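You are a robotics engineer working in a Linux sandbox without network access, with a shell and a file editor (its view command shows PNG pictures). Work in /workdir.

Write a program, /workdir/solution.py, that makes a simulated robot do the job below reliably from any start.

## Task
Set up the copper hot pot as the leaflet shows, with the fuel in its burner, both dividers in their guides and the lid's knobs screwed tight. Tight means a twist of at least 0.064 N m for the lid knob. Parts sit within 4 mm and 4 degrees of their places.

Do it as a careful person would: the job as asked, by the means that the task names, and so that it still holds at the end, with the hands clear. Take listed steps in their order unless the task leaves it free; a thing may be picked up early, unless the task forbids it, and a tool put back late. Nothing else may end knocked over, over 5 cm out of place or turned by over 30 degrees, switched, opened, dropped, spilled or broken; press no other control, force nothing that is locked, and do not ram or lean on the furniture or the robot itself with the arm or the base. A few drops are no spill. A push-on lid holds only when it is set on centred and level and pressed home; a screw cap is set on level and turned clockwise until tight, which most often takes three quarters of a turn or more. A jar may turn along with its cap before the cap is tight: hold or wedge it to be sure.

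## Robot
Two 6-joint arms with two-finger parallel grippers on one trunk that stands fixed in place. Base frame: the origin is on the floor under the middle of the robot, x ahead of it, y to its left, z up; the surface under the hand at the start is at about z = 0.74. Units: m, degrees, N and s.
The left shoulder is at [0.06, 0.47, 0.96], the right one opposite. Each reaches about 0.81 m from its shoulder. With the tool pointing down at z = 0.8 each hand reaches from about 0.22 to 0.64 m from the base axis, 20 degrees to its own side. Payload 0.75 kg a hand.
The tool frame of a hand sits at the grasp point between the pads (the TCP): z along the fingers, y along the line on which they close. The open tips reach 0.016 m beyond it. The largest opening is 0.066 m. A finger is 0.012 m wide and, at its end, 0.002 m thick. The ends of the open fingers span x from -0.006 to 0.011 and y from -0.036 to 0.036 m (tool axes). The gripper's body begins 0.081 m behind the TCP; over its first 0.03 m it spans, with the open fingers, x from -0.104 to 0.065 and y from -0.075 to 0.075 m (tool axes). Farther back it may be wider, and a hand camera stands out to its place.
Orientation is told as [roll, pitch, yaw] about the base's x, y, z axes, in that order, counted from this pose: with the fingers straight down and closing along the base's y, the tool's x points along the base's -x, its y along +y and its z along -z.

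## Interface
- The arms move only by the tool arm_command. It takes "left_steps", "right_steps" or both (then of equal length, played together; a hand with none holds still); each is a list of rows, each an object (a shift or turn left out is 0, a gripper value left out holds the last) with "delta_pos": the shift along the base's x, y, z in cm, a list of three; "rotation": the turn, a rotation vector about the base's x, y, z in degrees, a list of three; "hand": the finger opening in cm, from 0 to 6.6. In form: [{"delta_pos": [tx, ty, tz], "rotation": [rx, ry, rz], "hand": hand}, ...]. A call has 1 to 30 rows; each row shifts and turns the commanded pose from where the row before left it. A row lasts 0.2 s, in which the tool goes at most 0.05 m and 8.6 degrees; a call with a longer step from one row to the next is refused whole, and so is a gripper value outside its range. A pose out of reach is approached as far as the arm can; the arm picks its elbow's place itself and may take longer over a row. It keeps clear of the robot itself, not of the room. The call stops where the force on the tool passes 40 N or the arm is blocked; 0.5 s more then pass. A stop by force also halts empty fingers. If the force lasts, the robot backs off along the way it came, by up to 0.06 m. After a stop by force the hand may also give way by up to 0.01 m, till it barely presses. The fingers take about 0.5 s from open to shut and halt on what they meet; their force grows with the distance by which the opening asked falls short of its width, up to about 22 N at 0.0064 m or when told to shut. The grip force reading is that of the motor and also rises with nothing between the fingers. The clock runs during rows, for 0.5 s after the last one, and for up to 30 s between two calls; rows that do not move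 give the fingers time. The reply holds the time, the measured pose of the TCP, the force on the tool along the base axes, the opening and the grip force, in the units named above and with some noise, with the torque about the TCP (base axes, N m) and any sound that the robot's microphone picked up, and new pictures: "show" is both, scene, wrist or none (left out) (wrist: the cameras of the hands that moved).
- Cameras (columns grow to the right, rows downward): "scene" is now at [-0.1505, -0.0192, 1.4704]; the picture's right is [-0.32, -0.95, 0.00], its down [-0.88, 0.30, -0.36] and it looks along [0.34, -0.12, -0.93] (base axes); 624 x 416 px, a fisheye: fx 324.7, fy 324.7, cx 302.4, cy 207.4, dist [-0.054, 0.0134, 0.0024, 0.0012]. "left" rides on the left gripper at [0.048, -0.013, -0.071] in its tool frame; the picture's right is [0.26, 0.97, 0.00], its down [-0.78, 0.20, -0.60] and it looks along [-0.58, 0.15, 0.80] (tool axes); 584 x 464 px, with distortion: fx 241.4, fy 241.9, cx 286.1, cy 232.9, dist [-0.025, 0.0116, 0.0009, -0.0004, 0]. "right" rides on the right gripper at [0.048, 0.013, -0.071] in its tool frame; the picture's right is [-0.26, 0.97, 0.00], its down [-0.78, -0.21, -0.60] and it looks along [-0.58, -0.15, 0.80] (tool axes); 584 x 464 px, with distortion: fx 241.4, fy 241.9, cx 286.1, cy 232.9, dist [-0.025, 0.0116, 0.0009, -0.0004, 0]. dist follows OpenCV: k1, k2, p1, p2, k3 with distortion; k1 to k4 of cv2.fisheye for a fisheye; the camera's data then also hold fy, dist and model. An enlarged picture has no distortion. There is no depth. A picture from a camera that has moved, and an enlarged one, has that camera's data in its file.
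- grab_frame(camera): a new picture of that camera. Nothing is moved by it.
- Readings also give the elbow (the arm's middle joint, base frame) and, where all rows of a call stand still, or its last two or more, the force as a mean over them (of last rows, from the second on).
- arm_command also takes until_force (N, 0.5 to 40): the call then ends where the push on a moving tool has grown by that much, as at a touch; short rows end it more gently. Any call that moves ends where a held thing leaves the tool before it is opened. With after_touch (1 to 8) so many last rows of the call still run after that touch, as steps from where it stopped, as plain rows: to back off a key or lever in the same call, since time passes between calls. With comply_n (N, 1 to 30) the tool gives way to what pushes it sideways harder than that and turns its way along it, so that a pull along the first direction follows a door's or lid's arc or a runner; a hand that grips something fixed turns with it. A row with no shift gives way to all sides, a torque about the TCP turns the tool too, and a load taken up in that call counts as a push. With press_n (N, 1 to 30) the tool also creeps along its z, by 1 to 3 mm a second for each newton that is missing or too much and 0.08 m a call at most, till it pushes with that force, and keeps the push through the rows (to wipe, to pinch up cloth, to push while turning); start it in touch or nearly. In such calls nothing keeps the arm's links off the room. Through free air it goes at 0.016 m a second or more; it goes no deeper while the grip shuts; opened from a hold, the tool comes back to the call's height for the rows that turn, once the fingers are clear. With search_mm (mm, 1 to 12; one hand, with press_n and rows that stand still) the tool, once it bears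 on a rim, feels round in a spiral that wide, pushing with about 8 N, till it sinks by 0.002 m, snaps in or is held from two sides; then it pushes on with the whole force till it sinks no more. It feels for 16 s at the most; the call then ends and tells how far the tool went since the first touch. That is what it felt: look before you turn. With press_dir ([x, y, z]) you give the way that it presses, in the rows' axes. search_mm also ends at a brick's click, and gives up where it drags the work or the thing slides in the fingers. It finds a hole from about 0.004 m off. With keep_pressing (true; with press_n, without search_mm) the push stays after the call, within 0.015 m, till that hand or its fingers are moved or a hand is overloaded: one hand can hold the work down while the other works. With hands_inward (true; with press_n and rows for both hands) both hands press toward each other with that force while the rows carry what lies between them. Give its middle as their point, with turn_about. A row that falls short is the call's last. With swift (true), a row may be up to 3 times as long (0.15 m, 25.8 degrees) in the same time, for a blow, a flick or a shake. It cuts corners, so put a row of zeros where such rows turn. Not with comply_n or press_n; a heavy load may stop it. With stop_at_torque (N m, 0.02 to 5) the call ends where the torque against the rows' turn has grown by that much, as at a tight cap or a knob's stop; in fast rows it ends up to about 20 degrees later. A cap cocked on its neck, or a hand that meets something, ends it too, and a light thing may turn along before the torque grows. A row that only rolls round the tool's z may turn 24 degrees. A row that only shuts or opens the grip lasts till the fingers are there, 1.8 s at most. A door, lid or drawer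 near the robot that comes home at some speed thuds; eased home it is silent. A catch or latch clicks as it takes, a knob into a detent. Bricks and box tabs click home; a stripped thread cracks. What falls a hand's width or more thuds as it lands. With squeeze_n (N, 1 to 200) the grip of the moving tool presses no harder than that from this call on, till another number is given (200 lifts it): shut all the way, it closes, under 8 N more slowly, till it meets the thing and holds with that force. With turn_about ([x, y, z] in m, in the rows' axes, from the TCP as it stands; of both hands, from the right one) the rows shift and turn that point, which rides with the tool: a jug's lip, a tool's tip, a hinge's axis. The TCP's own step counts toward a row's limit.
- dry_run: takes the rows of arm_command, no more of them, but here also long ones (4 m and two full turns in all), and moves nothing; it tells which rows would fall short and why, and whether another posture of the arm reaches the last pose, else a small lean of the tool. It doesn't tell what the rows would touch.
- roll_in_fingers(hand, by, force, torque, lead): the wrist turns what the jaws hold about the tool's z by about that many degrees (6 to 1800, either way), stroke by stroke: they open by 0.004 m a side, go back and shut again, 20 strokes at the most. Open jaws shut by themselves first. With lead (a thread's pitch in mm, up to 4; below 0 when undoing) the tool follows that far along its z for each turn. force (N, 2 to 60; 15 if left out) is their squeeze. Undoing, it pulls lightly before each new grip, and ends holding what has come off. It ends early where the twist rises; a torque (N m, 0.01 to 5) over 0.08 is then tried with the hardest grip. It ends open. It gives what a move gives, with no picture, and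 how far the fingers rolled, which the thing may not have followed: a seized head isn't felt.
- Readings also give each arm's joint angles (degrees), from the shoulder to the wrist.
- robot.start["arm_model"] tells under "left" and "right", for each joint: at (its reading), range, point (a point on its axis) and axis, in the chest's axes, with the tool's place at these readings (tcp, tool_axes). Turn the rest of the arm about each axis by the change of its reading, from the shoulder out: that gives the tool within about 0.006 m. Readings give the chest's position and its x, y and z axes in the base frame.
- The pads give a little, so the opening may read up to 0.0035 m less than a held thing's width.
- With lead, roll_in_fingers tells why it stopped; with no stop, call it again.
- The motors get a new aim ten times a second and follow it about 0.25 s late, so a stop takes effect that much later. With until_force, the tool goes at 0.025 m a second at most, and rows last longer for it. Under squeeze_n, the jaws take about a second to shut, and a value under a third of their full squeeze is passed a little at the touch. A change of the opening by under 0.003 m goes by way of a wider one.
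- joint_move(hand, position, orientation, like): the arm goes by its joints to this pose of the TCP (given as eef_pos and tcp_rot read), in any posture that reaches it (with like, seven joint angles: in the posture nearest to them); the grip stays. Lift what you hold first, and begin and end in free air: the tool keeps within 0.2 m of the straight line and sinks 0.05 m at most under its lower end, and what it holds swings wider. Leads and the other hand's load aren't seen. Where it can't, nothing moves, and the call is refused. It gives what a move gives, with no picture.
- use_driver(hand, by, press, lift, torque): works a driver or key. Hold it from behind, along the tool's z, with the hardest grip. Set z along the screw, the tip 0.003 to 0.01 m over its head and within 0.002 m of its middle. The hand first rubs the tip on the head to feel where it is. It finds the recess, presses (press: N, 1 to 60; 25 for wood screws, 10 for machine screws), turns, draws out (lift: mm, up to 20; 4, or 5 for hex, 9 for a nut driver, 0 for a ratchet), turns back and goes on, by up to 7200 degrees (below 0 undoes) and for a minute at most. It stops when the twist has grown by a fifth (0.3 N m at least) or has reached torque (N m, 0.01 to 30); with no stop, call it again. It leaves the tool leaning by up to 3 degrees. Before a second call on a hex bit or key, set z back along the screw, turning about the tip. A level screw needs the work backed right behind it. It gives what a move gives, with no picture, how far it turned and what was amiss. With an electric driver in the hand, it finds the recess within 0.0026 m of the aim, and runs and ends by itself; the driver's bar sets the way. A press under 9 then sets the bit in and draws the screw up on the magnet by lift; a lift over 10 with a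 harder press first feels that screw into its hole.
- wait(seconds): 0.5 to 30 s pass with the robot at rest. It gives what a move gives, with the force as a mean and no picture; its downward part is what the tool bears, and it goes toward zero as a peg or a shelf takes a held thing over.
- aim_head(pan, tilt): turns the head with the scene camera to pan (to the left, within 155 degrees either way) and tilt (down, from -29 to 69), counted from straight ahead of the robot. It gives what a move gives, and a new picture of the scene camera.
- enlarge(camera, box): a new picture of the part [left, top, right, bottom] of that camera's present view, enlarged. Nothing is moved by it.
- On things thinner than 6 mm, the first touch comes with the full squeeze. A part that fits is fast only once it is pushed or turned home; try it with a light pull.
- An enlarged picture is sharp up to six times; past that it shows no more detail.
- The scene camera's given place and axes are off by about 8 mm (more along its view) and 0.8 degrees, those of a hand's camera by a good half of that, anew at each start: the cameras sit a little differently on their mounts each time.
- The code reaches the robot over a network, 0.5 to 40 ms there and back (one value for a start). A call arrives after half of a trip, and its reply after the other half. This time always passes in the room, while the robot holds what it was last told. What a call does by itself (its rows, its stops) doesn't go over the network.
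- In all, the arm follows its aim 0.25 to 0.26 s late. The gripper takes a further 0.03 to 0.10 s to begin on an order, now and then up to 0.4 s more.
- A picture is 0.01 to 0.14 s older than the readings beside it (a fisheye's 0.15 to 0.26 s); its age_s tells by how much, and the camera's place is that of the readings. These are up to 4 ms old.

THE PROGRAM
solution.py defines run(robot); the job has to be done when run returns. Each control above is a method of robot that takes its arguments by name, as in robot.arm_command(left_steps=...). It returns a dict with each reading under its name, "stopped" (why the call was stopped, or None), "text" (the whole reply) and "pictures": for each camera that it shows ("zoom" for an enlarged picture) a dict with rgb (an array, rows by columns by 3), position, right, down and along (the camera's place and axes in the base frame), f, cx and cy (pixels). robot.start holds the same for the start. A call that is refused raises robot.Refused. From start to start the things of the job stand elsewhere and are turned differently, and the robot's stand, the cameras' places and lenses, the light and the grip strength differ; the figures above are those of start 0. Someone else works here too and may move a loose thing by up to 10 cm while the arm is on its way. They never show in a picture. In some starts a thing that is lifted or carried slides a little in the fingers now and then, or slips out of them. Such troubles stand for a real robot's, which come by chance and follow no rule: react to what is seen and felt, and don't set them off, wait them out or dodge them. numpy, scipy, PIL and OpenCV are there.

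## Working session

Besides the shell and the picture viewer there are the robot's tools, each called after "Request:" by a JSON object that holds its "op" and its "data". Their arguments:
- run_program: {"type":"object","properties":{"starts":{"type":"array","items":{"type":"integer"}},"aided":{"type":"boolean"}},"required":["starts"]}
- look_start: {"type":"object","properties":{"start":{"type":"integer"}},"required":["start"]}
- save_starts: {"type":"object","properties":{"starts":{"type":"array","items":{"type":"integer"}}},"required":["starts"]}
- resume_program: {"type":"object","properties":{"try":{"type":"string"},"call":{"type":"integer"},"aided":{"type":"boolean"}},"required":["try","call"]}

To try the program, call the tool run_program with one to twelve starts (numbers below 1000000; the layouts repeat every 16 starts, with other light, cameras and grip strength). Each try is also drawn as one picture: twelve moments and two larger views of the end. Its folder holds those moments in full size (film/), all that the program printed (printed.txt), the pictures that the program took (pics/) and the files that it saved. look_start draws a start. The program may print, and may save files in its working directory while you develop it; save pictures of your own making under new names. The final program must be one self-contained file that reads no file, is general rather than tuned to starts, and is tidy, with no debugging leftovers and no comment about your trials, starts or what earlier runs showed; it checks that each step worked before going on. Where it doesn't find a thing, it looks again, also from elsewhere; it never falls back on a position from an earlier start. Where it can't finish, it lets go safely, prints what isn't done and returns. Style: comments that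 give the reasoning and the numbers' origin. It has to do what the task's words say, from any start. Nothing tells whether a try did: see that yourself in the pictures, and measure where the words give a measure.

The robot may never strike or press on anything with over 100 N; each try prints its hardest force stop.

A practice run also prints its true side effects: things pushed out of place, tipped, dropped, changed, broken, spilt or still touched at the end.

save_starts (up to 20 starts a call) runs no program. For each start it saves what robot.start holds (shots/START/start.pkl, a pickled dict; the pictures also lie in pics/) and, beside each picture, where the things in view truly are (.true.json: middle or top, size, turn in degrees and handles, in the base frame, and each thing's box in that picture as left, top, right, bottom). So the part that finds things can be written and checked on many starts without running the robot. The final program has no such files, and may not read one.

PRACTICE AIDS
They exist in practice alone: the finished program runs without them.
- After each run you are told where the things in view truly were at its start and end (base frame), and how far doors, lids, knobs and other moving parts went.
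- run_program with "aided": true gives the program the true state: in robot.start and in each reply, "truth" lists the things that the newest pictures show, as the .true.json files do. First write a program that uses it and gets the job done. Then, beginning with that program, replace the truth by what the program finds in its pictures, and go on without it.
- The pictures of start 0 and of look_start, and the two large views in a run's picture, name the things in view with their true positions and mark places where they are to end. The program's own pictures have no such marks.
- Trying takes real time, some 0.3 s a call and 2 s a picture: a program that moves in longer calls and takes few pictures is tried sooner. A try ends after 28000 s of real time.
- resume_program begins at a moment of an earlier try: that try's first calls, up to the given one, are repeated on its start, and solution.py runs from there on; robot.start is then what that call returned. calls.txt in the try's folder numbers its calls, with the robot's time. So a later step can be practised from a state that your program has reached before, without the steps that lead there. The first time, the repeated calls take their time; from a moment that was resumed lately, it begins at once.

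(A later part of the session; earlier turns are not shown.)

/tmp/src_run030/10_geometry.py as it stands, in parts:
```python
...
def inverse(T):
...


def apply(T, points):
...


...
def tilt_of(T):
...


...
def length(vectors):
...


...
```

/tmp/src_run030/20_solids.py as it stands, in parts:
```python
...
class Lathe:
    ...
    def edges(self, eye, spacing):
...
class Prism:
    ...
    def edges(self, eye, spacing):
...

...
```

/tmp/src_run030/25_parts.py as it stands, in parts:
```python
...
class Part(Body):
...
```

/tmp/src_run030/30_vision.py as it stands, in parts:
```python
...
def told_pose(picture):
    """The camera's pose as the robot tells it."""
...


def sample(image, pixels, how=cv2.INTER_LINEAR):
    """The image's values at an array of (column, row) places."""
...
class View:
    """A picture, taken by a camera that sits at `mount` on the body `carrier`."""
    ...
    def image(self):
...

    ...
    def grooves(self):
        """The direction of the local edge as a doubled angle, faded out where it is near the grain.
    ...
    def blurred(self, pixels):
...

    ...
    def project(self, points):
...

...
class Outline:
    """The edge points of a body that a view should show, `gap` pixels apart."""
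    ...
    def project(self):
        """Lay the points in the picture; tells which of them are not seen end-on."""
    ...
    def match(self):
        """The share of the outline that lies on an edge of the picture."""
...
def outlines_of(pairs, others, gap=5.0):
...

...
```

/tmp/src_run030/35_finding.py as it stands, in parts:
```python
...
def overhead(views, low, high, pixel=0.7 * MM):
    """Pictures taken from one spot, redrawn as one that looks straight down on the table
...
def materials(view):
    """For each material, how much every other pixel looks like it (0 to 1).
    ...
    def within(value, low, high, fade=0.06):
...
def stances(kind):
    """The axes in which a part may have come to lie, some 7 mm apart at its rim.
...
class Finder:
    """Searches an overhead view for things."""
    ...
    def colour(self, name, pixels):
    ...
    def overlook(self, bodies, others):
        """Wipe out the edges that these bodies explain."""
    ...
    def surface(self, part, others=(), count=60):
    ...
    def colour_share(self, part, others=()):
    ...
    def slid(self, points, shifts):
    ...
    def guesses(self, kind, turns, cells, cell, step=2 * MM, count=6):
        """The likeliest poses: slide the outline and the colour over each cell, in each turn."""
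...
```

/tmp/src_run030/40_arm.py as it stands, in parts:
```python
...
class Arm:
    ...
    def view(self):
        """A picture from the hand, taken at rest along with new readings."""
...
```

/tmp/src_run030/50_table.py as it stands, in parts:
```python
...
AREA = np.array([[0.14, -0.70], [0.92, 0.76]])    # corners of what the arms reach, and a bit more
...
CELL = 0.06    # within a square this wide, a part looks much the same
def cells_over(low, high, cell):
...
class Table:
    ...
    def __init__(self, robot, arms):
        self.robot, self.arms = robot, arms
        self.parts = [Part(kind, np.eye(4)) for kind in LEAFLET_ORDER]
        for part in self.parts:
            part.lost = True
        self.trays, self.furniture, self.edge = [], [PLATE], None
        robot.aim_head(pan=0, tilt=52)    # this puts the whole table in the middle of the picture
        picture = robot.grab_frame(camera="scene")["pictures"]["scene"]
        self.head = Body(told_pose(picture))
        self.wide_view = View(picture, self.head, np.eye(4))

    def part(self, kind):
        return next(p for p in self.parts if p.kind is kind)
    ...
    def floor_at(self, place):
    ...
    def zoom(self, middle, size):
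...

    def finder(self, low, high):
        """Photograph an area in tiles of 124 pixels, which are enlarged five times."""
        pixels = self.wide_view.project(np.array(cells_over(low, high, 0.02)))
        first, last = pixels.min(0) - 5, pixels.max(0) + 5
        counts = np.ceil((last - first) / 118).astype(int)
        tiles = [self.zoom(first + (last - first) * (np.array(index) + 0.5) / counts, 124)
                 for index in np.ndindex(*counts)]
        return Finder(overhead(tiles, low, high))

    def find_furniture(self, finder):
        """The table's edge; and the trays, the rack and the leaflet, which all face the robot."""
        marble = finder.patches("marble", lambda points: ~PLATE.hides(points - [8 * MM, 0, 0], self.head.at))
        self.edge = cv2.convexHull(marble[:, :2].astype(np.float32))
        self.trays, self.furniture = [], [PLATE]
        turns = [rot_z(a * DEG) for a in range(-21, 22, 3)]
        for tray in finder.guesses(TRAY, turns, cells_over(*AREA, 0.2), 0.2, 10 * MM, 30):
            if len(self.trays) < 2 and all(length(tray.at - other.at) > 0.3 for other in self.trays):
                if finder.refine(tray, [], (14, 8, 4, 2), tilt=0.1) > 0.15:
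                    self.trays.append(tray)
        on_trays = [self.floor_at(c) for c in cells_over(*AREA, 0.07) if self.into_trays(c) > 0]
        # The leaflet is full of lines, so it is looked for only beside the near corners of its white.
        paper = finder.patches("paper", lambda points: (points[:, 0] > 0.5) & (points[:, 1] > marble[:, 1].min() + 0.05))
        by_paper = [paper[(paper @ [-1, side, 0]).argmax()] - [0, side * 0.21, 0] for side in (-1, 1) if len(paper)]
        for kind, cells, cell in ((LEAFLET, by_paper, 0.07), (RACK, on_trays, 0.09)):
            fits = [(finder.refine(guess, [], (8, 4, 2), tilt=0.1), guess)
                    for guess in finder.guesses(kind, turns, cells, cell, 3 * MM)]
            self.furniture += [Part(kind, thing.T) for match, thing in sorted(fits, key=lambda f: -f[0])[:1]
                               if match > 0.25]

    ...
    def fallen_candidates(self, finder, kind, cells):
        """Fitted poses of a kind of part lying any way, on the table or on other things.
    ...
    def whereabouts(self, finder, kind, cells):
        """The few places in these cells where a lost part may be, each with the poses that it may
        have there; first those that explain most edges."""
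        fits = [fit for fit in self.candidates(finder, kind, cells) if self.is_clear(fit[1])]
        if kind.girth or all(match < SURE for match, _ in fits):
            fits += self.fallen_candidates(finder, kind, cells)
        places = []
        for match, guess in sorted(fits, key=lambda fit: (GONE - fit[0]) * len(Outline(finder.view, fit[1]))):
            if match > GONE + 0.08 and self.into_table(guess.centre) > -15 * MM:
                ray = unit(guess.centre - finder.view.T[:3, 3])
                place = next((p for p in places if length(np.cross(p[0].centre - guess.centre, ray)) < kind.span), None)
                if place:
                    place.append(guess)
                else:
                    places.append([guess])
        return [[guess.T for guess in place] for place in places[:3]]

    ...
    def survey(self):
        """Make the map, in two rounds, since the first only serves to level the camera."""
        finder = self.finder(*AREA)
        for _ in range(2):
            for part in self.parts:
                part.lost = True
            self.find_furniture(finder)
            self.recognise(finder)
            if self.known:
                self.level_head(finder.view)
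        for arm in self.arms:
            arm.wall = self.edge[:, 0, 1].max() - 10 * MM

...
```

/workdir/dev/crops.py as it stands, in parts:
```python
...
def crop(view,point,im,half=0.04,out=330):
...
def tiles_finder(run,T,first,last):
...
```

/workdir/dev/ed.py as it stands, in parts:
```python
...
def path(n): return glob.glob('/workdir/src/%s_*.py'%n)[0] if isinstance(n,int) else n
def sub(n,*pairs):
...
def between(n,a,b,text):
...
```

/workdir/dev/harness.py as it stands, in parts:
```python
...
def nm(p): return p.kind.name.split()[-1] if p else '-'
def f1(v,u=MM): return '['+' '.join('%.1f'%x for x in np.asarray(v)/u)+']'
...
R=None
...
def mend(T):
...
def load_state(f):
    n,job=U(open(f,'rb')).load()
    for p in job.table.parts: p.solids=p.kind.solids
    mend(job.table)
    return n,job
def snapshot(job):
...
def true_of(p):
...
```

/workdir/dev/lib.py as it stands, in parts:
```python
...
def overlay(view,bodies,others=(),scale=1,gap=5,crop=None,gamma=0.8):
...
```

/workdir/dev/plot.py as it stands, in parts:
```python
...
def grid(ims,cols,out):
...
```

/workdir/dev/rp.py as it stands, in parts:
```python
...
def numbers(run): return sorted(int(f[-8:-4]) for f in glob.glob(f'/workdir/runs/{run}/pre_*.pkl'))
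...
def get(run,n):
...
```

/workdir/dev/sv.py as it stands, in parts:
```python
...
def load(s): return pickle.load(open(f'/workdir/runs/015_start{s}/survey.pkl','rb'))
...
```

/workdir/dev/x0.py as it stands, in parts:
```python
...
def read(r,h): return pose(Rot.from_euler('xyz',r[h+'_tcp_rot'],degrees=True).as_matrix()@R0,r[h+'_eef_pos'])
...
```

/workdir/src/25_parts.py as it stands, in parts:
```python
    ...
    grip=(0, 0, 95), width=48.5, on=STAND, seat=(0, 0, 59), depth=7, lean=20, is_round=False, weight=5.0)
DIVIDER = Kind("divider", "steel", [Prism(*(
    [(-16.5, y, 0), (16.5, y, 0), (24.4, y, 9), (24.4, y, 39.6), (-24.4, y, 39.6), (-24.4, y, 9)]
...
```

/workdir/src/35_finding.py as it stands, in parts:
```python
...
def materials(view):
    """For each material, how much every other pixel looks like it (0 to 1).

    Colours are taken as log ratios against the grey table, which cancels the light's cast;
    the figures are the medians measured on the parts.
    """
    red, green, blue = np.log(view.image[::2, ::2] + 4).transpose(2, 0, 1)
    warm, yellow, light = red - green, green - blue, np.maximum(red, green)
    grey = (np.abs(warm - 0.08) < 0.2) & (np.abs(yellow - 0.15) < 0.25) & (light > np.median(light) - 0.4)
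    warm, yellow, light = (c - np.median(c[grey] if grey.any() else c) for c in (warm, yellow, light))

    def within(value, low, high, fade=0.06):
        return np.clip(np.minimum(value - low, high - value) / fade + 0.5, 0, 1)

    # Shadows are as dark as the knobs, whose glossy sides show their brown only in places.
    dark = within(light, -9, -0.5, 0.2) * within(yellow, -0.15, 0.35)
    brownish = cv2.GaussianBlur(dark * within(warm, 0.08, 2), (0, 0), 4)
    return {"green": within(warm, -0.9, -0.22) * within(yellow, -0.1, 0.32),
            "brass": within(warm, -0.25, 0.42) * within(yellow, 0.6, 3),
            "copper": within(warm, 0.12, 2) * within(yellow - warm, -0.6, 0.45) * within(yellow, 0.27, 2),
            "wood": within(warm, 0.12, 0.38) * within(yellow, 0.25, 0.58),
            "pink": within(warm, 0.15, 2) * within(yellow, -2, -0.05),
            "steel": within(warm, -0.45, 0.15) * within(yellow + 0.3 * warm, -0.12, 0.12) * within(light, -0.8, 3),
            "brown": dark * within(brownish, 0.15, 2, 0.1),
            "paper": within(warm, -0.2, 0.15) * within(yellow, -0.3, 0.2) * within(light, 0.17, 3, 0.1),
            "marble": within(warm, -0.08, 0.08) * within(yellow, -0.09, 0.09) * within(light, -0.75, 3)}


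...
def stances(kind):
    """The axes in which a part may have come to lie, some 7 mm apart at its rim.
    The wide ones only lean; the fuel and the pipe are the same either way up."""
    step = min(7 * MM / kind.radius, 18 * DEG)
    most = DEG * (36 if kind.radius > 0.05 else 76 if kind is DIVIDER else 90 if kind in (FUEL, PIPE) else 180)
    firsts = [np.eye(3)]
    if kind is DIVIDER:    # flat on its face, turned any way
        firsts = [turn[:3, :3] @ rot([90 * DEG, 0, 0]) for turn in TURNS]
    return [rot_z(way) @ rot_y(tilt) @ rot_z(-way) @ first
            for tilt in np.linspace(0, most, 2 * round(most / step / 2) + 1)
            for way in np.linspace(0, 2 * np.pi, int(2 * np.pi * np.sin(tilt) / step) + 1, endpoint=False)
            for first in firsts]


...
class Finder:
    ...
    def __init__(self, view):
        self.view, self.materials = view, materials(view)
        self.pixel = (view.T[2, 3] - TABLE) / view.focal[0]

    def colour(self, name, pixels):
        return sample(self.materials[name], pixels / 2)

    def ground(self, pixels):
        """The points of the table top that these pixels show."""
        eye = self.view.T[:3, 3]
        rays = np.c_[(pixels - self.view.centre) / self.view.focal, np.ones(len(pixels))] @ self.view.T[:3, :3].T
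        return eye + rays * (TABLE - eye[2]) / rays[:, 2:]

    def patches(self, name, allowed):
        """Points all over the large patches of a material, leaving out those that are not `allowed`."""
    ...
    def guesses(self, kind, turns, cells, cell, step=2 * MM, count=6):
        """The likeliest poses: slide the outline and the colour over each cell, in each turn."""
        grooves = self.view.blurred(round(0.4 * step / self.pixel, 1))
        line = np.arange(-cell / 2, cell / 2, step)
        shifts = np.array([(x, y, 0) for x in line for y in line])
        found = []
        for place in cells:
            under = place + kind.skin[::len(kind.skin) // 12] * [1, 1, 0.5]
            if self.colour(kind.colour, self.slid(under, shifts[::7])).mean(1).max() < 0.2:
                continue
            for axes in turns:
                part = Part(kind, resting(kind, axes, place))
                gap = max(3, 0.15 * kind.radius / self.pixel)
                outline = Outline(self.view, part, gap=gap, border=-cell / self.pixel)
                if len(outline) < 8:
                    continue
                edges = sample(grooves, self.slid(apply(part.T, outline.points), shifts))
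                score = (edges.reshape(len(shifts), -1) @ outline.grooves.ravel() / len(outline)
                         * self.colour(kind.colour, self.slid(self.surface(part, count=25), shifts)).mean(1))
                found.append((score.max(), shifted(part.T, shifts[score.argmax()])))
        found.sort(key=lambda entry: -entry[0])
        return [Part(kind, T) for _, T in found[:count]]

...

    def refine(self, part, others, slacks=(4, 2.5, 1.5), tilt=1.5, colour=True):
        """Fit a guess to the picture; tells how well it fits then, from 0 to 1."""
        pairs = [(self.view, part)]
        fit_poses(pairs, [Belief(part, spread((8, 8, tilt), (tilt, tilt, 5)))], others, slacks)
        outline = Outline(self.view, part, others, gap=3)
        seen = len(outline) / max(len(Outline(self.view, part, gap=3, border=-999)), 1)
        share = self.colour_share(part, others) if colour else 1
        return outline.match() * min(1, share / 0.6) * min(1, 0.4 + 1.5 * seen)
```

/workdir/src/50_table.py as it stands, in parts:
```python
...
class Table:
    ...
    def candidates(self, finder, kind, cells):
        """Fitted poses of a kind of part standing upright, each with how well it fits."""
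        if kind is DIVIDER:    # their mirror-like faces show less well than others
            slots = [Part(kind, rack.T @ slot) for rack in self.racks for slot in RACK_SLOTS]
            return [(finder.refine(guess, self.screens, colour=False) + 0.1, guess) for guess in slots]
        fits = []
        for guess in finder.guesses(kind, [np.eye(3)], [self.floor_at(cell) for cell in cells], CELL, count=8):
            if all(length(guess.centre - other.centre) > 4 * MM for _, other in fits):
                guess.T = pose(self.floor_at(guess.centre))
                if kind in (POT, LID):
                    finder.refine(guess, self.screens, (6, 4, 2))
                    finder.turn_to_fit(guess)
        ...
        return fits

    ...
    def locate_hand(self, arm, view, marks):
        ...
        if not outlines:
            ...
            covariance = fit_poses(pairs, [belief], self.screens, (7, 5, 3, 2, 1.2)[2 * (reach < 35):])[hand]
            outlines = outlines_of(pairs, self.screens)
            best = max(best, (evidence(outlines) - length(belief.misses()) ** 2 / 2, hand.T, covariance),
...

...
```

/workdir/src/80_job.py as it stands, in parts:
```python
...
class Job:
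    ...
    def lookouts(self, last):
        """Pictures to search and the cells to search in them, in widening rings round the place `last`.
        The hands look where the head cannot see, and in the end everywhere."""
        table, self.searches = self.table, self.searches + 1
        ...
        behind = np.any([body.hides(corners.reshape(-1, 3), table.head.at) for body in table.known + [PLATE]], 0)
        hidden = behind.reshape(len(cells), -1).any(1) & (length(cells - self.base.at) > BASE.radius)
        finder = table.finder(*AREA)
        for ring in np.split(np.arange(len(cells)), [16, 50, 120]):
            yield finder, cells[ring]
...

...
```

View /tmp/a.png

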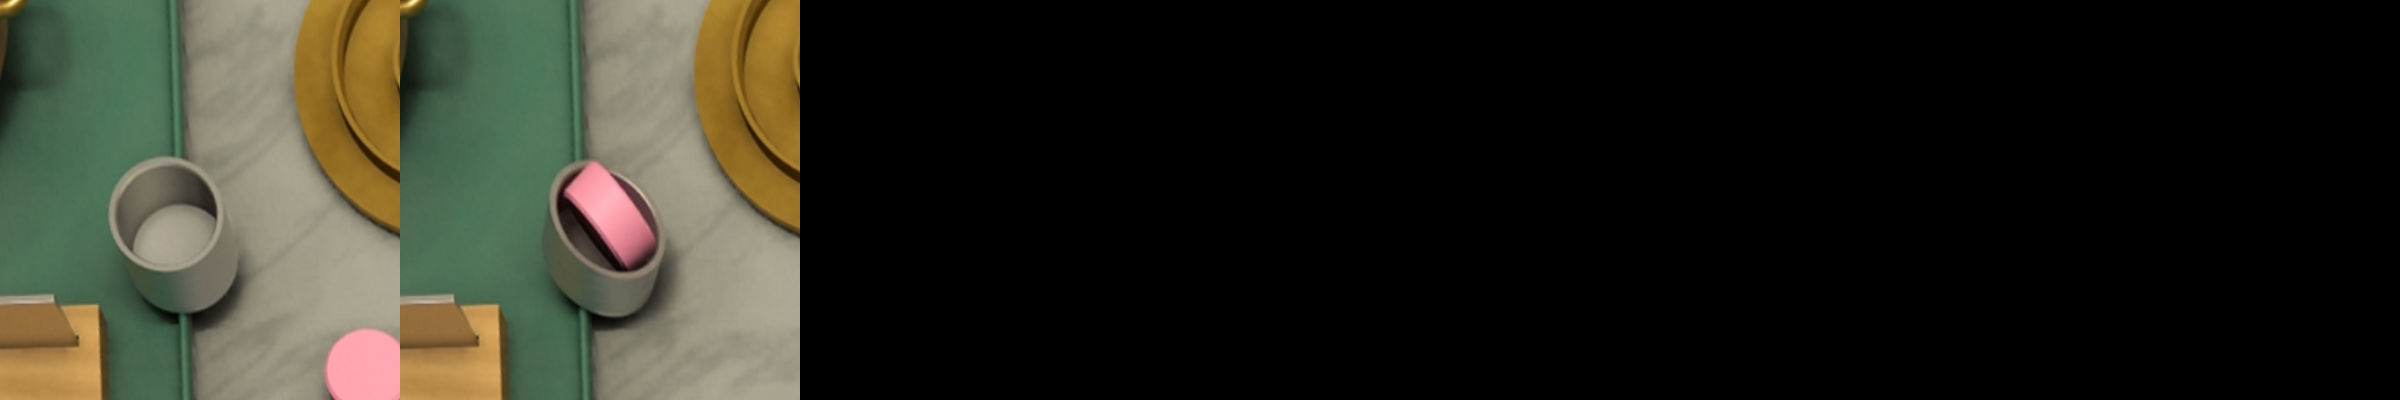

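```bash
cd /workdir/dev; cat ed.py; cat > x_b.py <<'EOF'
from ed import *
sub(35,'''        self.pixel = (view.T[2, 3] - TABLE) / view.focal[0]

''','''        self.pixel = (view.T[2, 3] - TABLE) / view.focal[0]
        self.of_changes = self

    def compare(self, earlier):
        """Set up a second finder, for things that were not there in an earlier view. Grain changes
        a colour by under 5 %. A mirror may show any colour, so any change counts for it."""
        change = np.abs(np.log((self.view.image[::2, ::2] + 8) / (earlier.image[::2, ::2] + 8))).max(2)
        changed = np.clip(change / 0.04 - 1, 0, 1)
        self.of_changes = Finder(self.view)
        self.of_changes.materials = {name: changed * share for name, share in dict(self.materials, mirror=1).items()}

''','''    return {"green"''','''    steel = within(warm, -0.45, 0.15) * within(yellow + 0.3 * warm, -0.12, 0.12) * within(light, -0.8, 3)
    return {"steel": steel, "mirror": steel,
            "green"''','''            "steel": within(warm, -0.45, 0.15) * within(yellow + 0.3 * warm, -0.12, 0.12) * within(light, -0.8, 3),
''','','''36 if kind.radius > 0.05 else 76 if kind is DIVIDER else 90 if kind in (FUEL, PIPE) else 180''','''36 if kind.radius > 0.05 else 90 if kind in (FUEL, PIPE, DIVIDER) else 180''',
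'the fuel and the pipe are the same either way up','fuel, pipe and divider are the same from either side')
sub(25,'"divider", "steel"','"divider", "mirror"')
between(50,'    def finder(self, low, high):','    def find_furniture','''    def tiles(self):
        """Photograph the whole area in tiles of 124 pixels, which are enlarged five times."""
        pixels = self.wide_view.project(np.array(cells_over(*AREA, 0.02)))
        first, last = pixels.min(0) - 5, pixels.max(0) + 5
        counts = np.ceil((last - first) / 118).astype(int)
        return [self.zoom(first + (last - first) * (np.array(index) + 0.5) / counts, 124)
                for index in np.ndindex(*counts)]

    def finder(self):
        finder = Finder(overhead(self.tiles(), *AREA))
        finder.compare(overhead(self.first_tiles, *AREA))
        return finder

''')
sub(50,'''        self.wide_view = View(picture, self.head, np.eye(4))
''','''        self.wide_view = View(picture, self.head, np.eye(4))
        self.first_tiles = self.tiles()
''','''        finder = self.finder(*AREA)
        for _ in range(2):''','''        finder = Finder(overhead(self.first_tiles, *AREA))
        for _ in range(2):''','finder = self.finder(*AREA)','finder = self.finder()','self.fallen_candidates(finder, kind, cells)','self.fallen_candidates(finder.of_changes, kind, cells)')
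sub(80,'table.finder(*AREA)','table.finder()')
EOF
python x_b.py; grep -n "def tiles" -A16 ../src/50_table.py | tail -5
python - <<'EOF'
s=open('harness.py').read()
s=s.replace('''    mend(job.table)
    return n,job''','''    mend(job.table); T=job.table; d=os.path.dirname(f)
    if not os.path.exists(d+'/shot_0005.pkl'): d=os.path.dirname(sorted(glob.glob('/workdir/runs/*_%s/shot_0005.pkl'%d.split('_')[-1]))[-1])
    T.first_tiles=[]
    for k in itertools.count(5):
        if not os.path.exists(d+'/shot_%04d.pkl'%k): break
        t=pickle.load(open(d+'/shot_%04d.pkl'%k,'rb')); t=dict(t,rgb=cv2.imdecode(t['rgb'],1)); T.first_tiles.append(View(t,T.head,inverse(told_pose(T.wide_view.picture))@told_pose(t)))
    return n,job''')
open('harness.py','w').write(s)
EOF
cat > t_where.py <<'EOF'
"""offline: first ring of each search that followed a slip or drop, against the truth"""
from crops import *
import re
def cases(pattern,name=None):
    for d in sorted(glob.glob('/workdir/runs/'+pattern)):
        ls=open(d+'/log.txt').read().split('\n'); who=None
        for i,l in enumerate(ls):
            if re.match(r'\d+ (SLIP|DROP)',l): who=l.split()[2]
            m=re.match(r'(\d+) LIES \((\[.*\]), (\d+)\)',l)
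            if m and (not name or who in name):
                j=next((j for j in range(i,len(ls)) if 'SEARCH '+who in ls[j]),None)
                w=j and next((x for x in ls[j+1:] if 'whereabouts' in x or 'STEP' in x),'')
                if not w or 'STEP' in w: continue
                n=int(ls[j].split()[0]); _,job=load_state(glob.glob(d+'/state_%04d_*.pkl'%n)[0]); T=job.table; last=int(w.split()[0])
                part=next(p for p in T.parts if p.lost and nm(p)==who and p.at[2]>0); run=os.path.basename(d)
                f=tiles_finder(run,T,last-len(T.first_tiles)+1,last); f.compare(overhead(T.first_tiles,*AREA))
                n0=[k for k in numbers(run) if k>40][0]; T0=get(run,n0)[0]
                off=np.median([p.centre-true_of(p)['centre'] for p in T0.known if true_of(p)],0)
                yield run,n,job,part,f,np.array(eval(m[2]))+off,int(m[3])
if __name__=='__main__':
    ims=[]; H.R.log=open('/dev/null','w')
    for run,n,job,part,f,c,tilt in cases(sys.argv[1],sys.argv[2:]):
        T=job.table; cells=np.array(sorted(cells_over(*AREA,CELL),key=lambda x:length(x-c))[:16]); t=time.process_time()
        f.overlook(T.known+T.racks,T.screens); w=T.whereabouts(f,part.kind,cells)
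        print(run,n,nm(part),tilt,'%.0fs'%(time.process_time()-t),[(f1(apply(x[0],part.middle)-c),round(tilt_of(x[0])/DEG),len(x),'best%.0f'%min(length(apply(y,part.middle)-c)/MM+abs(tilt_of(y)/DEG-tilt)/3 for y in x)) for x in w],flush=True)
        ims.append(crop(f.view,c,overlay(f.view,[Part(part.kind,x[0]) for x in w[:1]],[],scale=2,gap=3),0.07,250))
    grid(ims,6,'/tmp/w_%s.png'%sys.argv[1][:3])
EOF
(python t_where.py '028_*' divider > /tmp/o2.txt 2>&1 &) ; timeout 570 python t_where.py '030_*' divider; cat /tmp/o2.txt
```

```text
import glob
def path(n): return glob.glob('/workdir/src/%s_*.py'%n)[0] if isinstance(n,int) else n
def sub(n,*pairs):
    p=path(n); s=open(p).read()
    for a,b in zip(pairs[::2],pairs[1::2]):
        assert a in s,(p,a); s=s.replace(a,b)
    open(p,'w').write(s)
def between(n,a,b,text):
    p=path(n); s=open(p).read(); i=s.index(a); j=s.index(b,i) if b else len(s); open(p,'w').write(s[:i]+text+s[j:])
88-
89-    def find_furniture(self, finder):
90-        """The table's edge; and the trays, the rack and the leaflet, which all face the robot."""
91-        marble = finder.patches("marble", lambda points: ~PLATE.hides(points - [8 * MM, 0, 0], self.head.at))
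92-        self.edge = cv2.convexHull(marble[:, :2].astype(np.float32))
030_start314 336 divider 27 71s [('[-2.8 6.6 8.2]', 102, 3, 'best23'), ('[-49.6 -64.2 -2.8]', 85, 4, 'best97'), ('[-7.9 -66.9 0.5]', 99, 6, 'best91')]
030_start315 498 divider 90 104s [('[7.9 25.1 38.9]', 143, 14, 'best50'), ('[-31.8 29.9 27.4]', 70, 1, 'best58'), ('[-38.4 -11.4 24.8]', 100, 1, 'best51')]
030_start316 685 divider 96 75s [('[-13.4 56.4 28.5]', 66, 4, 'best70')]
030_start320 541 divider 0 78s [('[6.5 2.4 -11.0]', 1, 1, 'best13'), ('[1.5 -81.0 1.8]', 96, 27, 'best102'), ('[45.0 -10.1 4.8]', 77, 1, 'best72')]
030_start322 387 divider 0 60s [('[35.9 -64.3 -1.2]', 113, 17, 'best91'), ('[-44.9 -62.0 -7.2]', 85, 1, 'best105'), ('[-22.4 6.1 7.8]', 102, 2, 'best48')]
030_start323 361 divider 180 58s [('[-26.7 -40.5 14.6]', 85, 20, 'best54')]
Traceback (most recent call last):
  File "/workdir/dev/t_where.py", line 27, in <module>
    grid(ims,6,'/tmp/w_%s.png'%sys.argv[1][:3])
    ~~~~^^^^^^^^^^^^^^^^^^^^^^^^^^^^^^^^^^^^^^^
  File "/workdir/dev/plot.py", line 24, in grid
    h=max(i.shape[0] for i in ims);w=max(i.shape[1] for i in ims)
ValueError: max() iterable argument is empty
```

View /tmp/w_030.png

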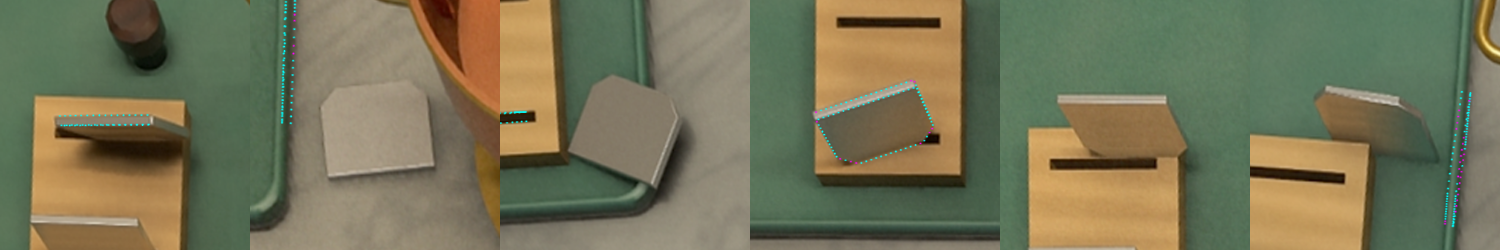

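```bash
cd /workdir; grep -h -A14 "DROP divider" runs/028_start{1,4}/log.txt | cut -c1-120 | head -8; grep -h -B3 "SEARCH divider" runs/028_start*/log.txt | head
```

```text
111 DROP divider 60
111 DROP cup 125
111 DROP knob 125
--
104 DROP divider 60
104 DROP ring 115
104 DROP knob 125
```

```bash
cd /workdir/dev; cat > x_b.py <<'EOF'
from ed import *
between(35,'    def compare(self','    def colour(self','''    def compare(self, earlier):
        """Set up a second finder, for things that were not there in an earlier view. Grain changes a colour
        by under 4 %, and a tray may have crept by 1.5 mm. A mirror shows any colour, so any change counts for it."""
        now, near = self.view.image, np.ones((5, 5))
        change = np.maximum(now - cv2.dilate(earlier.image, near), cv2.erode(earlier.image, near) - now) / (now + 8)
        changed = np.clip(change[::2, ::2].max(2) / 0.03 - 1, 0, 1)
        self.of_changes = Finder(self.view)
        self.of_changes.materials = {name: changed * share for name, share in dict(self.materials, mirror=1).items()}

''')
sub(35,'outline.grooves.ravel() / len(outline)\n','outline.grooves.ravel()\n')
EOF
python x_b.py; (python t_where.py '030_start31*' divider > /tmp/o2.txt 2>&1; cp /tmp/w_030.png /tmp/w1.png) & cd /workdir/dev; timeout 570 python t_where.py '0?0_start32*' divider; wait; cat /tmp/o2.txt; python -c "
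from lib import *
from PIL import Image
grid([np.array(Image.open(f).convert('RGB'))[:,:750] for f in ('/tmp/w1.png','/tmp/w_0?0.png')],2,'/tmp/a.png')"
```

```text
030_start320 541 divider 0 59s [('[6.5 2.4 -11.0]', 1, 1, 'best13'), ('[-34.3 -93.4 76.4]', 39, 3, 'best99'), ('[-47.0 -124.9 29.5]', 44, 3, 'best151')]
030_start322 387 divider 0 55s [('[-20.9 3.6 6.3]', 42, 17, 'best4')]
030_start323 361 divider 180 65s []
030_start314 336 divider 27 52s [('[-1.1 -0.5 5.8]', 54, 7, 'best15'), ('[-7.9 -66.9 0.5]', 99, 6, 'best80')]
030_start315 498 divider 90 71s []
030_start316 685 divider 96 56s []
```

View /tmp/a.png

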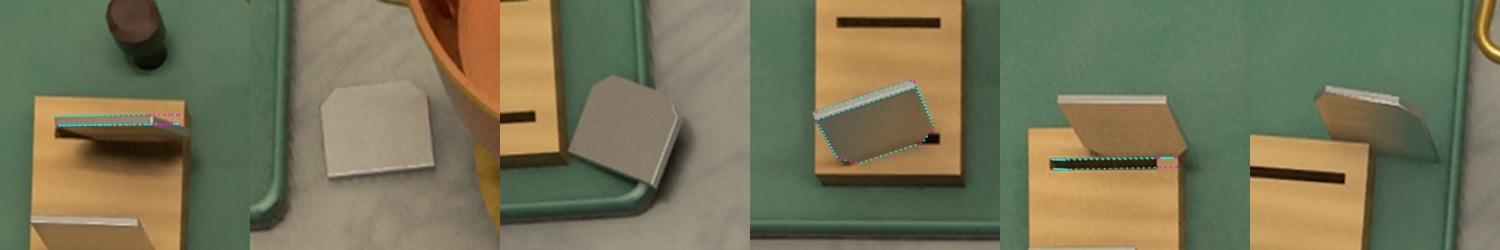

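```bash
cd /workdir/dev; sed -n '/^class Prism/,/^def block/p' ../src/20_solids.py; cat > x_a.py <<'EOF'
from t_where import *
H.R.log=open('/dev/null','w'); ims=[]
for run,n,job,part,f,c,tilt in cases('030_start316',['divider']):
    T=job.table; cells=np.array(sorted(cells_over(*AREA,CELL),key=lambda x:length(x-c))[:9]); f.overlook(T.known+T.racks,T.screens); g=f.of_changes
    gs=[]
    for cell in cells:
        x=g.guesses(DIVIDER,stances(DIVIDER),[T.floor_at(cell)],CELL,2.5*MM,count=2); gs+=x[:1]
        for p in x:
            o=Outline(f.view,p,gap=5.2); s=(sample(f.view.blurred(1.4),o.pixels)*o.grooves).sum(); print(f1(cell),f1(p.centre-c),round(tilt_of(p.T)/DEG),len(o),'%.1f %.2f'%(s,g.colour_share(p)))
    ims.append(crop(f.view,c,overlay(f.view,gs,[],scale=2,gap=3),0.13,600))
    m=cv2.resize((g.materials['mirror']*255).astype('u1'),tuple(f.view.size)); ims.append(crop(f.view,c,np.dstack([m,m,(length(f.view.grooves)*255).astype('u1')]),0.13,600))
grid(ims,2,'/tmp/a.png')
EOF
python x_a.py
```

```text
class Prism:
    """A convex solid between two polygons with as many corners each. `shows` names the edges
    to look for in pictures: those of the "first" or "second" polygon, or of the "sides"."""

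    def __init__(self, first, second, shows=""):
        self.first, self.second = a, b = np.array(first) * MM, np.array(second) * MM
        lines = {"first": zip(a, np.roll(a, 1, 0)), "second": zip(b, np.roll(b, 1, 0)), "sides": zip(a, b)}
        self.lines = [line for name in shows.split() for line in lines[name]]
        planes = np.unique(ConvexHull(np.vstack([a, b])).equations.round(9), axis=0)
        self.normals, self.levels = planes[:, :3], -planes[:, 3]

    def edges(self, eye, spacing):
        for a, b in self.lines:
            if length(b - a) > spacing:
                yield line_points(a, b, spacing)

    def hides(self, points, eye):
        span = length(eye - points)
        rate = (eye - points) @ self.normals.T / span[:, None] + 1e-12
        crossing = (self.levels - points @ self.normals.T) / rate
        enter = np.where(rate < 0, crossing, 0).max(1).clip(0)
        leave = np.minimum(np.where(rate > 0, crossing, 9).min(1), span)
        return leave - enter > GRAZE

    def skin(self, spacing):
        ends = [np.tile(self.first.mean(0), (len(self.first), 1)), self.first,
                self.second, np.tile(self.second.mean(0), (len(self.first), 1))]
        layers = np.vstack([np.linspace(a, b, int(length(b - a).max() / spacing) + 1, endpoint=False)
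                            for a, b in zip(ends, ends[1:])])
        return np.vstack([np.linspace(a, b, int(length(b - a) / spacing) + 1, endpoint=False)
                          for layer in layers for a, b in zip(layer, np.roll(layer, 1, 0))])


def block(z0, z1, lower, upper=None, shows=""):
[290.0 290.0 740.0] [-18.8 -3.7 13.6] 106 56 34.1 0.97
[290.0 290.0 740.0] [-3.8 -1.2 0.8] 101 56 33.8 0.93
[290.0 230.0 740.0] [-8.8 -31.2 8.5] 87 56 35.3 0.98
[290.0 230.0 740.0] [-16.3 -33.7 11.1] 100 56 32.5 1.00
[350.0 290.0 740.0] [31.2 41.3 19.7] 105 53 27.0 0.65
[350.0 290.0 740.0] [31.2 41.3 19.7] 105 53 27.0 0.62
[230.0 290.0 740.0] [-36.3 -6.2 12.3] 106 56 23.7 0.80
[230.0 290.0 740.0] [-36.3 -16.2 10.0] 69 56 27.9 0.64
[350.0 230.0 740.0] [68.7 -73.7 11.4] 42 56 26.3 0.90
[350.0 230.0 740.0] [61.2 -76.2 11.4] 43 56 23.6 0.96
[290.0 350.0 740.0] [-11.3 63.8 13.5] 87 56 39.5 0.98
[290.0 350.0 740.0] [-11.3 61.3 13.9] 93 52 36.0 0.99
[230.0 230.0 740.0] [-36.3 -21.2 10.0] 69 56 36.5 0.63
[230.0 230.0 740.0] [-36.3 -28.7 10.0] 69 56 29.9 0.76
[350.0 350.0 740.0] [43.7 68.8 14.9] 74 51 35.0 0.95
[350.0 350.0 740.0] [43.7 61.3 14.1] 52 51 34.6 0.93
```

View /tmp/a.png

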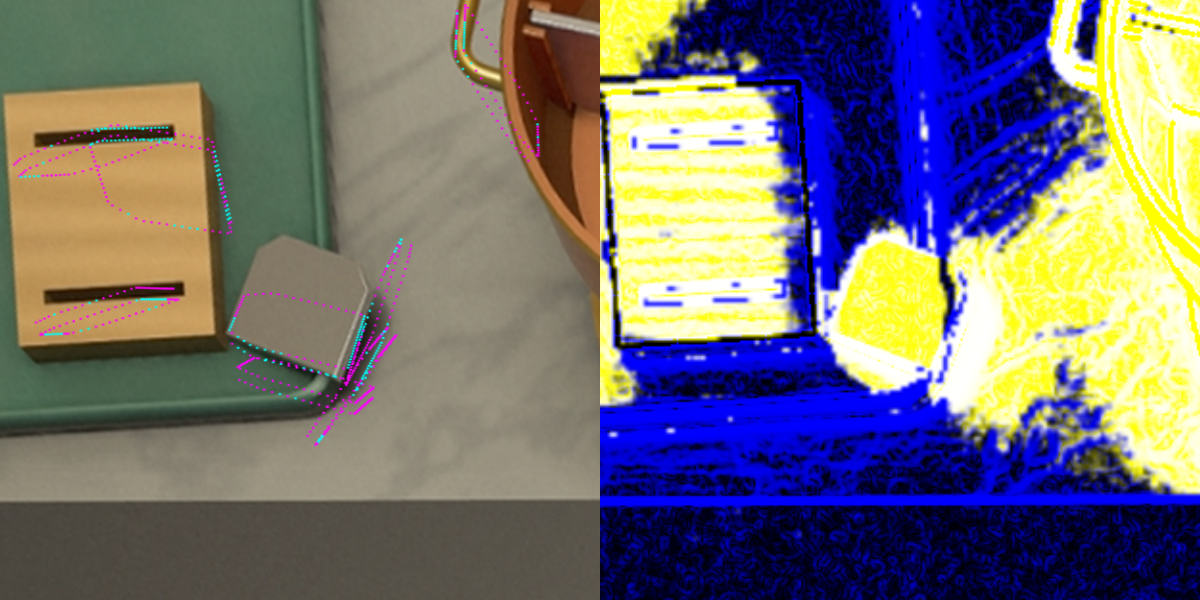

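```bash
cd /workdir/dev; grep -n "GRAZE" ../src/20_solids.py | head -3; cat > x_a.py <<'EOF'
from t_where import *
H.R.log=open('/dev/null','w'); ims=[]
def crisp(view,s=2.0,k=10):
    im=view.image-cv2.GaussianBlur(view.image,(0,0),s); g=p=0
    for ch in im.transpose(2,0,1):
        dx,dy=(cv2.Sobel(ch,cv2.CV_32F,i,1-i,scale=1/8) for i in (1,0)); g=g+np.dstack([dx*dx-dy*dy,2*dx*dy]); p=p+dx*dx+dy*dy
    gr=float(np.percentile(p[::3,::3],25)); print(gr); return g/(p+k*max(gr,.05))[...,None]
a=[]
for run,n,job,part,f,c,tilt in cases('030_*',['divider']):
    T=job.table; v=f.view
    w=View(dict(v.picture,rgb=v.picture['rgb']-cv2.GaussianBlur(v.image,(0,0),2)),v.carrier,v.mount)
    ims.append(crop(v,c,np.dstack([(length(w.grooves)*255).astype('u1')]*3),0.07,250))
    e=overhead(T.first_tiles,*AREA); e=View(dict(v.picture,rgb=e.picture['rgb']-cv2.GaussianBlur(e.image,(0,0),2)),v.carrier,v.mount)
    old=(w.grooves*cv2.GaussianBlur(e.grooves,(0,0),1)).sum(2)/(length(w.grooves)**2+1e-3)
    a.append(crop(v,c,np.dstack([(length(w.grooves)*(1-1.2*old).clip(0,1)*255).astype('u1')]*3),0.07,250))
grid(ims+a,6,'/tmp/a.png')
EOF
python x_a.py
```

```text
7:GRAZE = 0.4 * MM    # a sight line that leaves a solid within this distance only starts on it
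70:                hidden |= ((t > GRAZE) & (t < span) & (share >= 0) & (share <= 1)).any(1)
102:        return leave - enter > GRAZE
```

View /tmp/a.png

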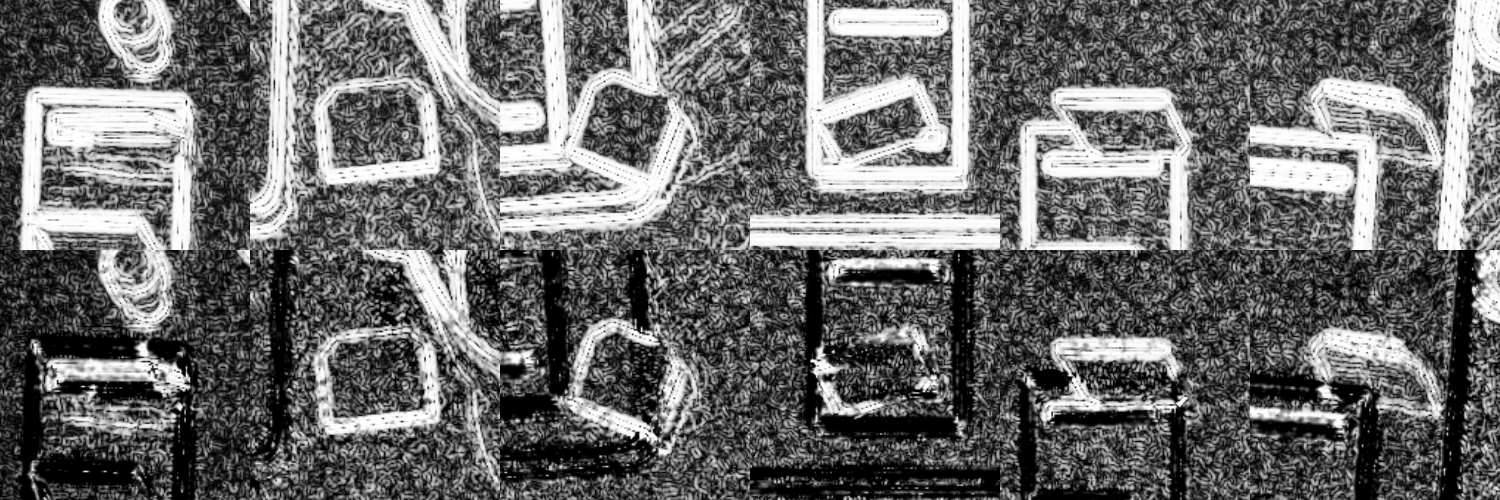

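```bash
cd /workdir/dev; cat > x_b.py <<'EOF'
from ed import *
between(35,'                score = (edges.reshape','                found.append','''                # Edges of one direction are common, so the hits along and across are multiplied.
                terms = outline.grooves[..., None] * np.insert(outline.grooves, 0, 1, 1)[:, None]
                hits = edges.reshape(len(shifts), -1) @ terms.reshape(-1, 3)
                score = (np.sqrt((hits[:, 0].clip(0) ** 2 - length(hits[:, 1:]) ** 2).clip(0))
                         * self.colour(kind.colour, self.slid(self.surface(part, count=25), shifts)).mean(1))
''')
EOF
python x_b.py; cat > w2.sh <<'EOF'
(python t_where.py '030_start31*' divider > /tmp/o2.txt 2>&1; cp /tmp/w_030.png /tmp/w1.png) & timeout 570 python t_where.py '0?0_start32*' divider; wait; cat /tmp/o2.txt; python -c "
from lib import *
from PIL import Image
grid([np.array(Image.open(f).convert('RGB'))[:,:750] for f in ('/tmp/w1.png','/tmp/w_0?0.png')],2,'/tmp/a.png')"
EOF
bash w2.sh
```

```text
030_start320 541 divider 0 78s [('[6.5 2.4 -11.0]', 1, 10, 'best13')]
030_start322 387 divider 0 57s [('[1.1 0.5 -3.1]', 1, 13, 'best4')]
030_start323 361 divider 180 69s []
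030_start314 336 divider 27 66s [('[-16.5 -6.1 8.2]', 162, 14, 'best23')]
030_start315 498 divider 90 78s [('[3.1 1.9 -7.8]', 91, 14, 'best5')]
030_start316 685 divider 96 65s [('[2.8 1.6 -6.8]', 97, 18, 'best1')]
```

View /tmp/a.png

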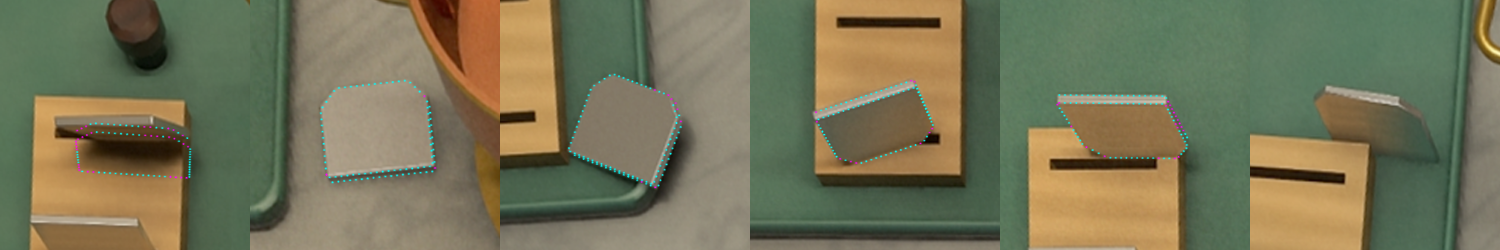

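```bash
cd /workdir/dev; cat > x_b.py <<'EOF'
from ed import *
between(35,'    def overlook(self','    def surface(self','''    def overlook(self, bodies, others):
        """Wipe out the soft edges of shadows, and the edges that these bodies explain."""
        view = self.view
        crisp = View(dict(view.picture, rgb=view.picture["rgb"] - cv2.GaussianBlur(view.image, (0, 0), 2)), None, None)
        mask = np.ones(view.size[::-1], np.uint8)
        for outline in outlines_of([(view, body) for body in bodies], others, gap=4):
            ends = outline.pixels[:, None] + [[-2], [2]] * outline.along[:, None]
            cv2.polylines(mask, np.round(ends).astype(np.int32), False, 0, 3)
        view.grooves, view.blurs = crisp.grooves * mask[..., None], {}

''')
EOF
python x_b.py; bash w2.sh
```

```text
030_start320 541 divider 0 62s [('[6.6 2.4 -11.1]', 1, 11, 'best4'), ('[-20.2 -58.9 -8.1]', 115, 5, 'best95')]
030_start322 387 divider 0 62s [('[0.9 0.5 -3.0]', 1, 12, 'best3')]
030_start323 361 divider 180 73s [('[2.1 0.5 -0.1]', 175, 12, 'best4')]
030_start314 336 divider 27 53s [('[-5.6 -2.5 7.0]', 152, 3, 'best27')]
030_start315 498 divider 90 89s [('[2.9 1.8 -7.5]', 91, 28, 'best2')]
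030_start316 685 divider 96 70s [('[4.1 2.5 -9.1]', 97, 19, 'best1')]
```

View /tmp/a.png

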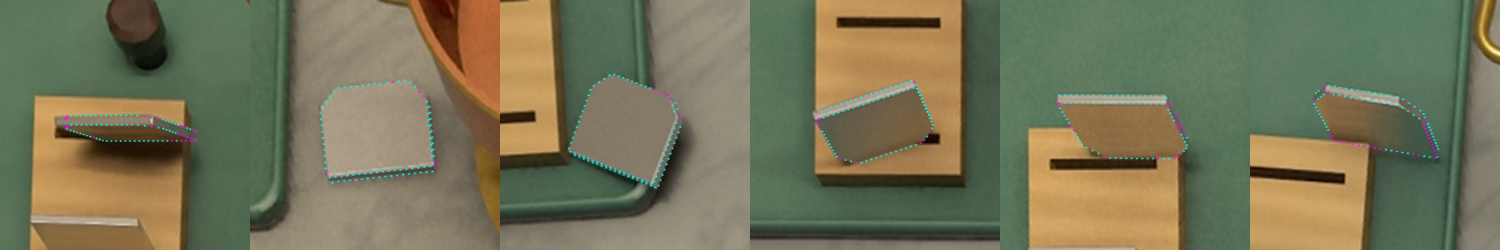

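```bash
cd /workdir/dev; cat > x_b.py <<'EOF'
from ed import *
sub(35,'''    steel = within(warm, -0.45, 0.15) * within(yellow + 0.3 * warm, -0.12, 0.12) * within(light, -0.8, 3)
    return {"steel": steel, "mirror": steel,
            "green"''','''    return {"green"''','''            "brown": dark''','''            "steel": within(warm, -0.45, 0.15) * within(yellow + 0.3 * warm, -0.12, 0.12) * within(light, -0.8, 3),
            "mirror": np.ones_like(light),
            "brown": dark''',''' A mirror shows any colour, so any change counts for it."""''','"""','dict(self.materials, mirror=1).items()','self.materials.items()',
'tilt=1.5, colour=True):','tilt=1.5):','''        share = self.colour_share(part, others) if colour else 1
        return outline.match() * min(1, share / 0.6)''','''        return outline.match() * min(1, self.colour_share(part, others) / 0.6)''')
sub(50,'self.screens, colour=False)','self.screens)')
sub(80,'''> BASE.radius)
        finder = table.finder()''','''> BASE.radius)
        hidden[:9] = True
        finder = table.finder()''','The hands look where the head cannot see, and in the end everywhere.','The hands look near that place and where the head cannot see, and in the end everywhere.')
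EOF
python x_b.py; grep -n "colour=" ../src/*.py; sed -i "s/for x in w\],flush/for x in w[:1]],len(w),flush/" t_where.py; (python t_where.py '028_*' > /tmp/o2.txt 2>&1) & cd /workdir/dev; timeout 570 python t_where.py '030_*' cup ring tablet stand pot lid knob pipe cap | sed 's/030_start//'; wait; sed 's/028_start//' /tmp/o2.txt
```

```text
309 65 cup 0 6s [('[0.1 0.1 -1.2]', 0, 13, 'best1')] 1
309 698 knob 0 3s [('[-0.7 -0.6 0.0]', 0, 11, 'best1')] 1
309 960 cap 132 5s [('[-4.4 -0.4 5.2]', 132, 9, 'best1')] 1
310 202 tablet 0 1s [('[0.7 0.8 1.1]', 0, 12, 'best1')] 1
310 895 cap 139 4s [] 0
311 64 pipe 0 3s [('[1.6 0.5 -1.4]', 0, 12, 'best2')] 1
311 249 ring 8 12s [('[-0.2 -0.3 0.4]', 8, 17, 'best0')] 1
311 471 pot 34 35s [('[0.3 -0.8 1.0]', 34, 18, 'best1')] 1
311 1153 cap 0 3s [('[-0.1 -0.5 -0.1]', 0, 21, 'best1')] 1
312 68 cup 0 4s [('[0.9 0.8 -0.9]', 0, 12, 'best1')] 1
312 138 tablet 82 1s [('[-21.8 -8.2 28.3]', 98, 1, 'best42')] 1
313 466 knob 180 3s [('[-3.6 -0.2 5.0]', 180, 10, 'best6')] 1
315 98 cup 0 4s [('[-1.2 0.2 -0.9]', 0, 19, 'best2')] 1
315 251 tablet 10 1s [('[-2.0 -1.5 2.1]', 9, 12, 'best1')] 1
315 329 ring 0 11s [('[-0.9 -0.1 0.8]', 0, 18, 'best0')] 1
315 777 knob 0 2s [('[0.1 -0.7 0.4]', 0, 13, 'best1')] 1
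315 1189 pipe 0 4s [('[0.9 0.4 -1.6]', 0, 13, 'best2')] 1
315 1262 cap 0 3s [('[-0.5 -0.2 -0.1]', 0, 4, 'best1')] 1
316 309 tablet 90 1s [('[-0.6 -0.1 2.3]', 90, 7, 'best2')] 1
316 446 ring 0 6s [('[-1.1 0.3 0.5]', 0, 20, 'best1')] 1
316 555 pot 3 4s [('[0.1 0.8 0.4]', 3, 2, 'best1')] 1
317 87 ring 0 8s [('[2.4 0.4 0.5]', 0, 19, 'best2')] 1
317 590 knob 0 1s [('[-2.0 -0.4 0.2]', 0, 16, 'best2')] 1
320 157 ring 15 11s [('[0.6 -0.5 -1.0]', 15, 11, 'best1')] 1
320 672 knob 90 0s [] 0
320 1113 pipe 180 3s [('[-0.4 -0.9 -0.0]', 0, 9, 'best61')] 1
320 1217 cap 0 2s [] 0
322 154 ring 1 12s [('[-0.9 -0.6 1.3]', 1, 15, 'best1')] 1
322 300 pot 0 4s [('[-0.6 0.6 0.0]', 0, 1, 'best1')] 1
323 161 tablet 0 2s [('[-0.7 0.3 1.3]', 0, 13, 'best2')] 1
0 65 knob 73 3s [('[3.1 -2.3 -7.8]', 74, 7, 'best8')] 1
0 558 cup 90 5s [('[-4.8 1.8 5.5]', 90, 7, 'best8')] 1
1 66 knob 90 2s [('[1.6 -1.2 -0.9]', 94, 13, 'best3')] 1
10 68 knob 76 3s [('[-1.7 1.0 2.7]', 88, 12, 'best5')] 1
12 62 knob 76 1s [('[4.5 -2.3 -5.6]', 87, 11, 'best10')] 1
12 104 cup 90 7s [('[3.1 -0.4 -3.1]', 91, 3, 'best4')] 1
14 63 knob 90 1s [('[-4.3 -0.5 0.9]', 95, 11, 'best6')] 1
2 69 knob 73 1s [('[-2.0 -0.1 1.3]', 75, 15, 'best3')] 1
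4 64 knob 90 1s [('[-5.1 0.8 -0.6]', 93, 14, 'best6')] 1
7 63 knob 73 1s [('[1.9 -1.6 -2.1]', 72, 14, 'best4')] 1
7 131 tablet 90 1s [('[-1.9 1.6 2.8]', 90, 6, 'best4')] 1
8 66 knob 90 2s [('[0.9 -0.1 -2.6]', 94, 11, 'best3')] 1
9 67 knob 90 2s [('[0.7 -0.3 -0.6]', 90, 11, 'best1')] 1
```

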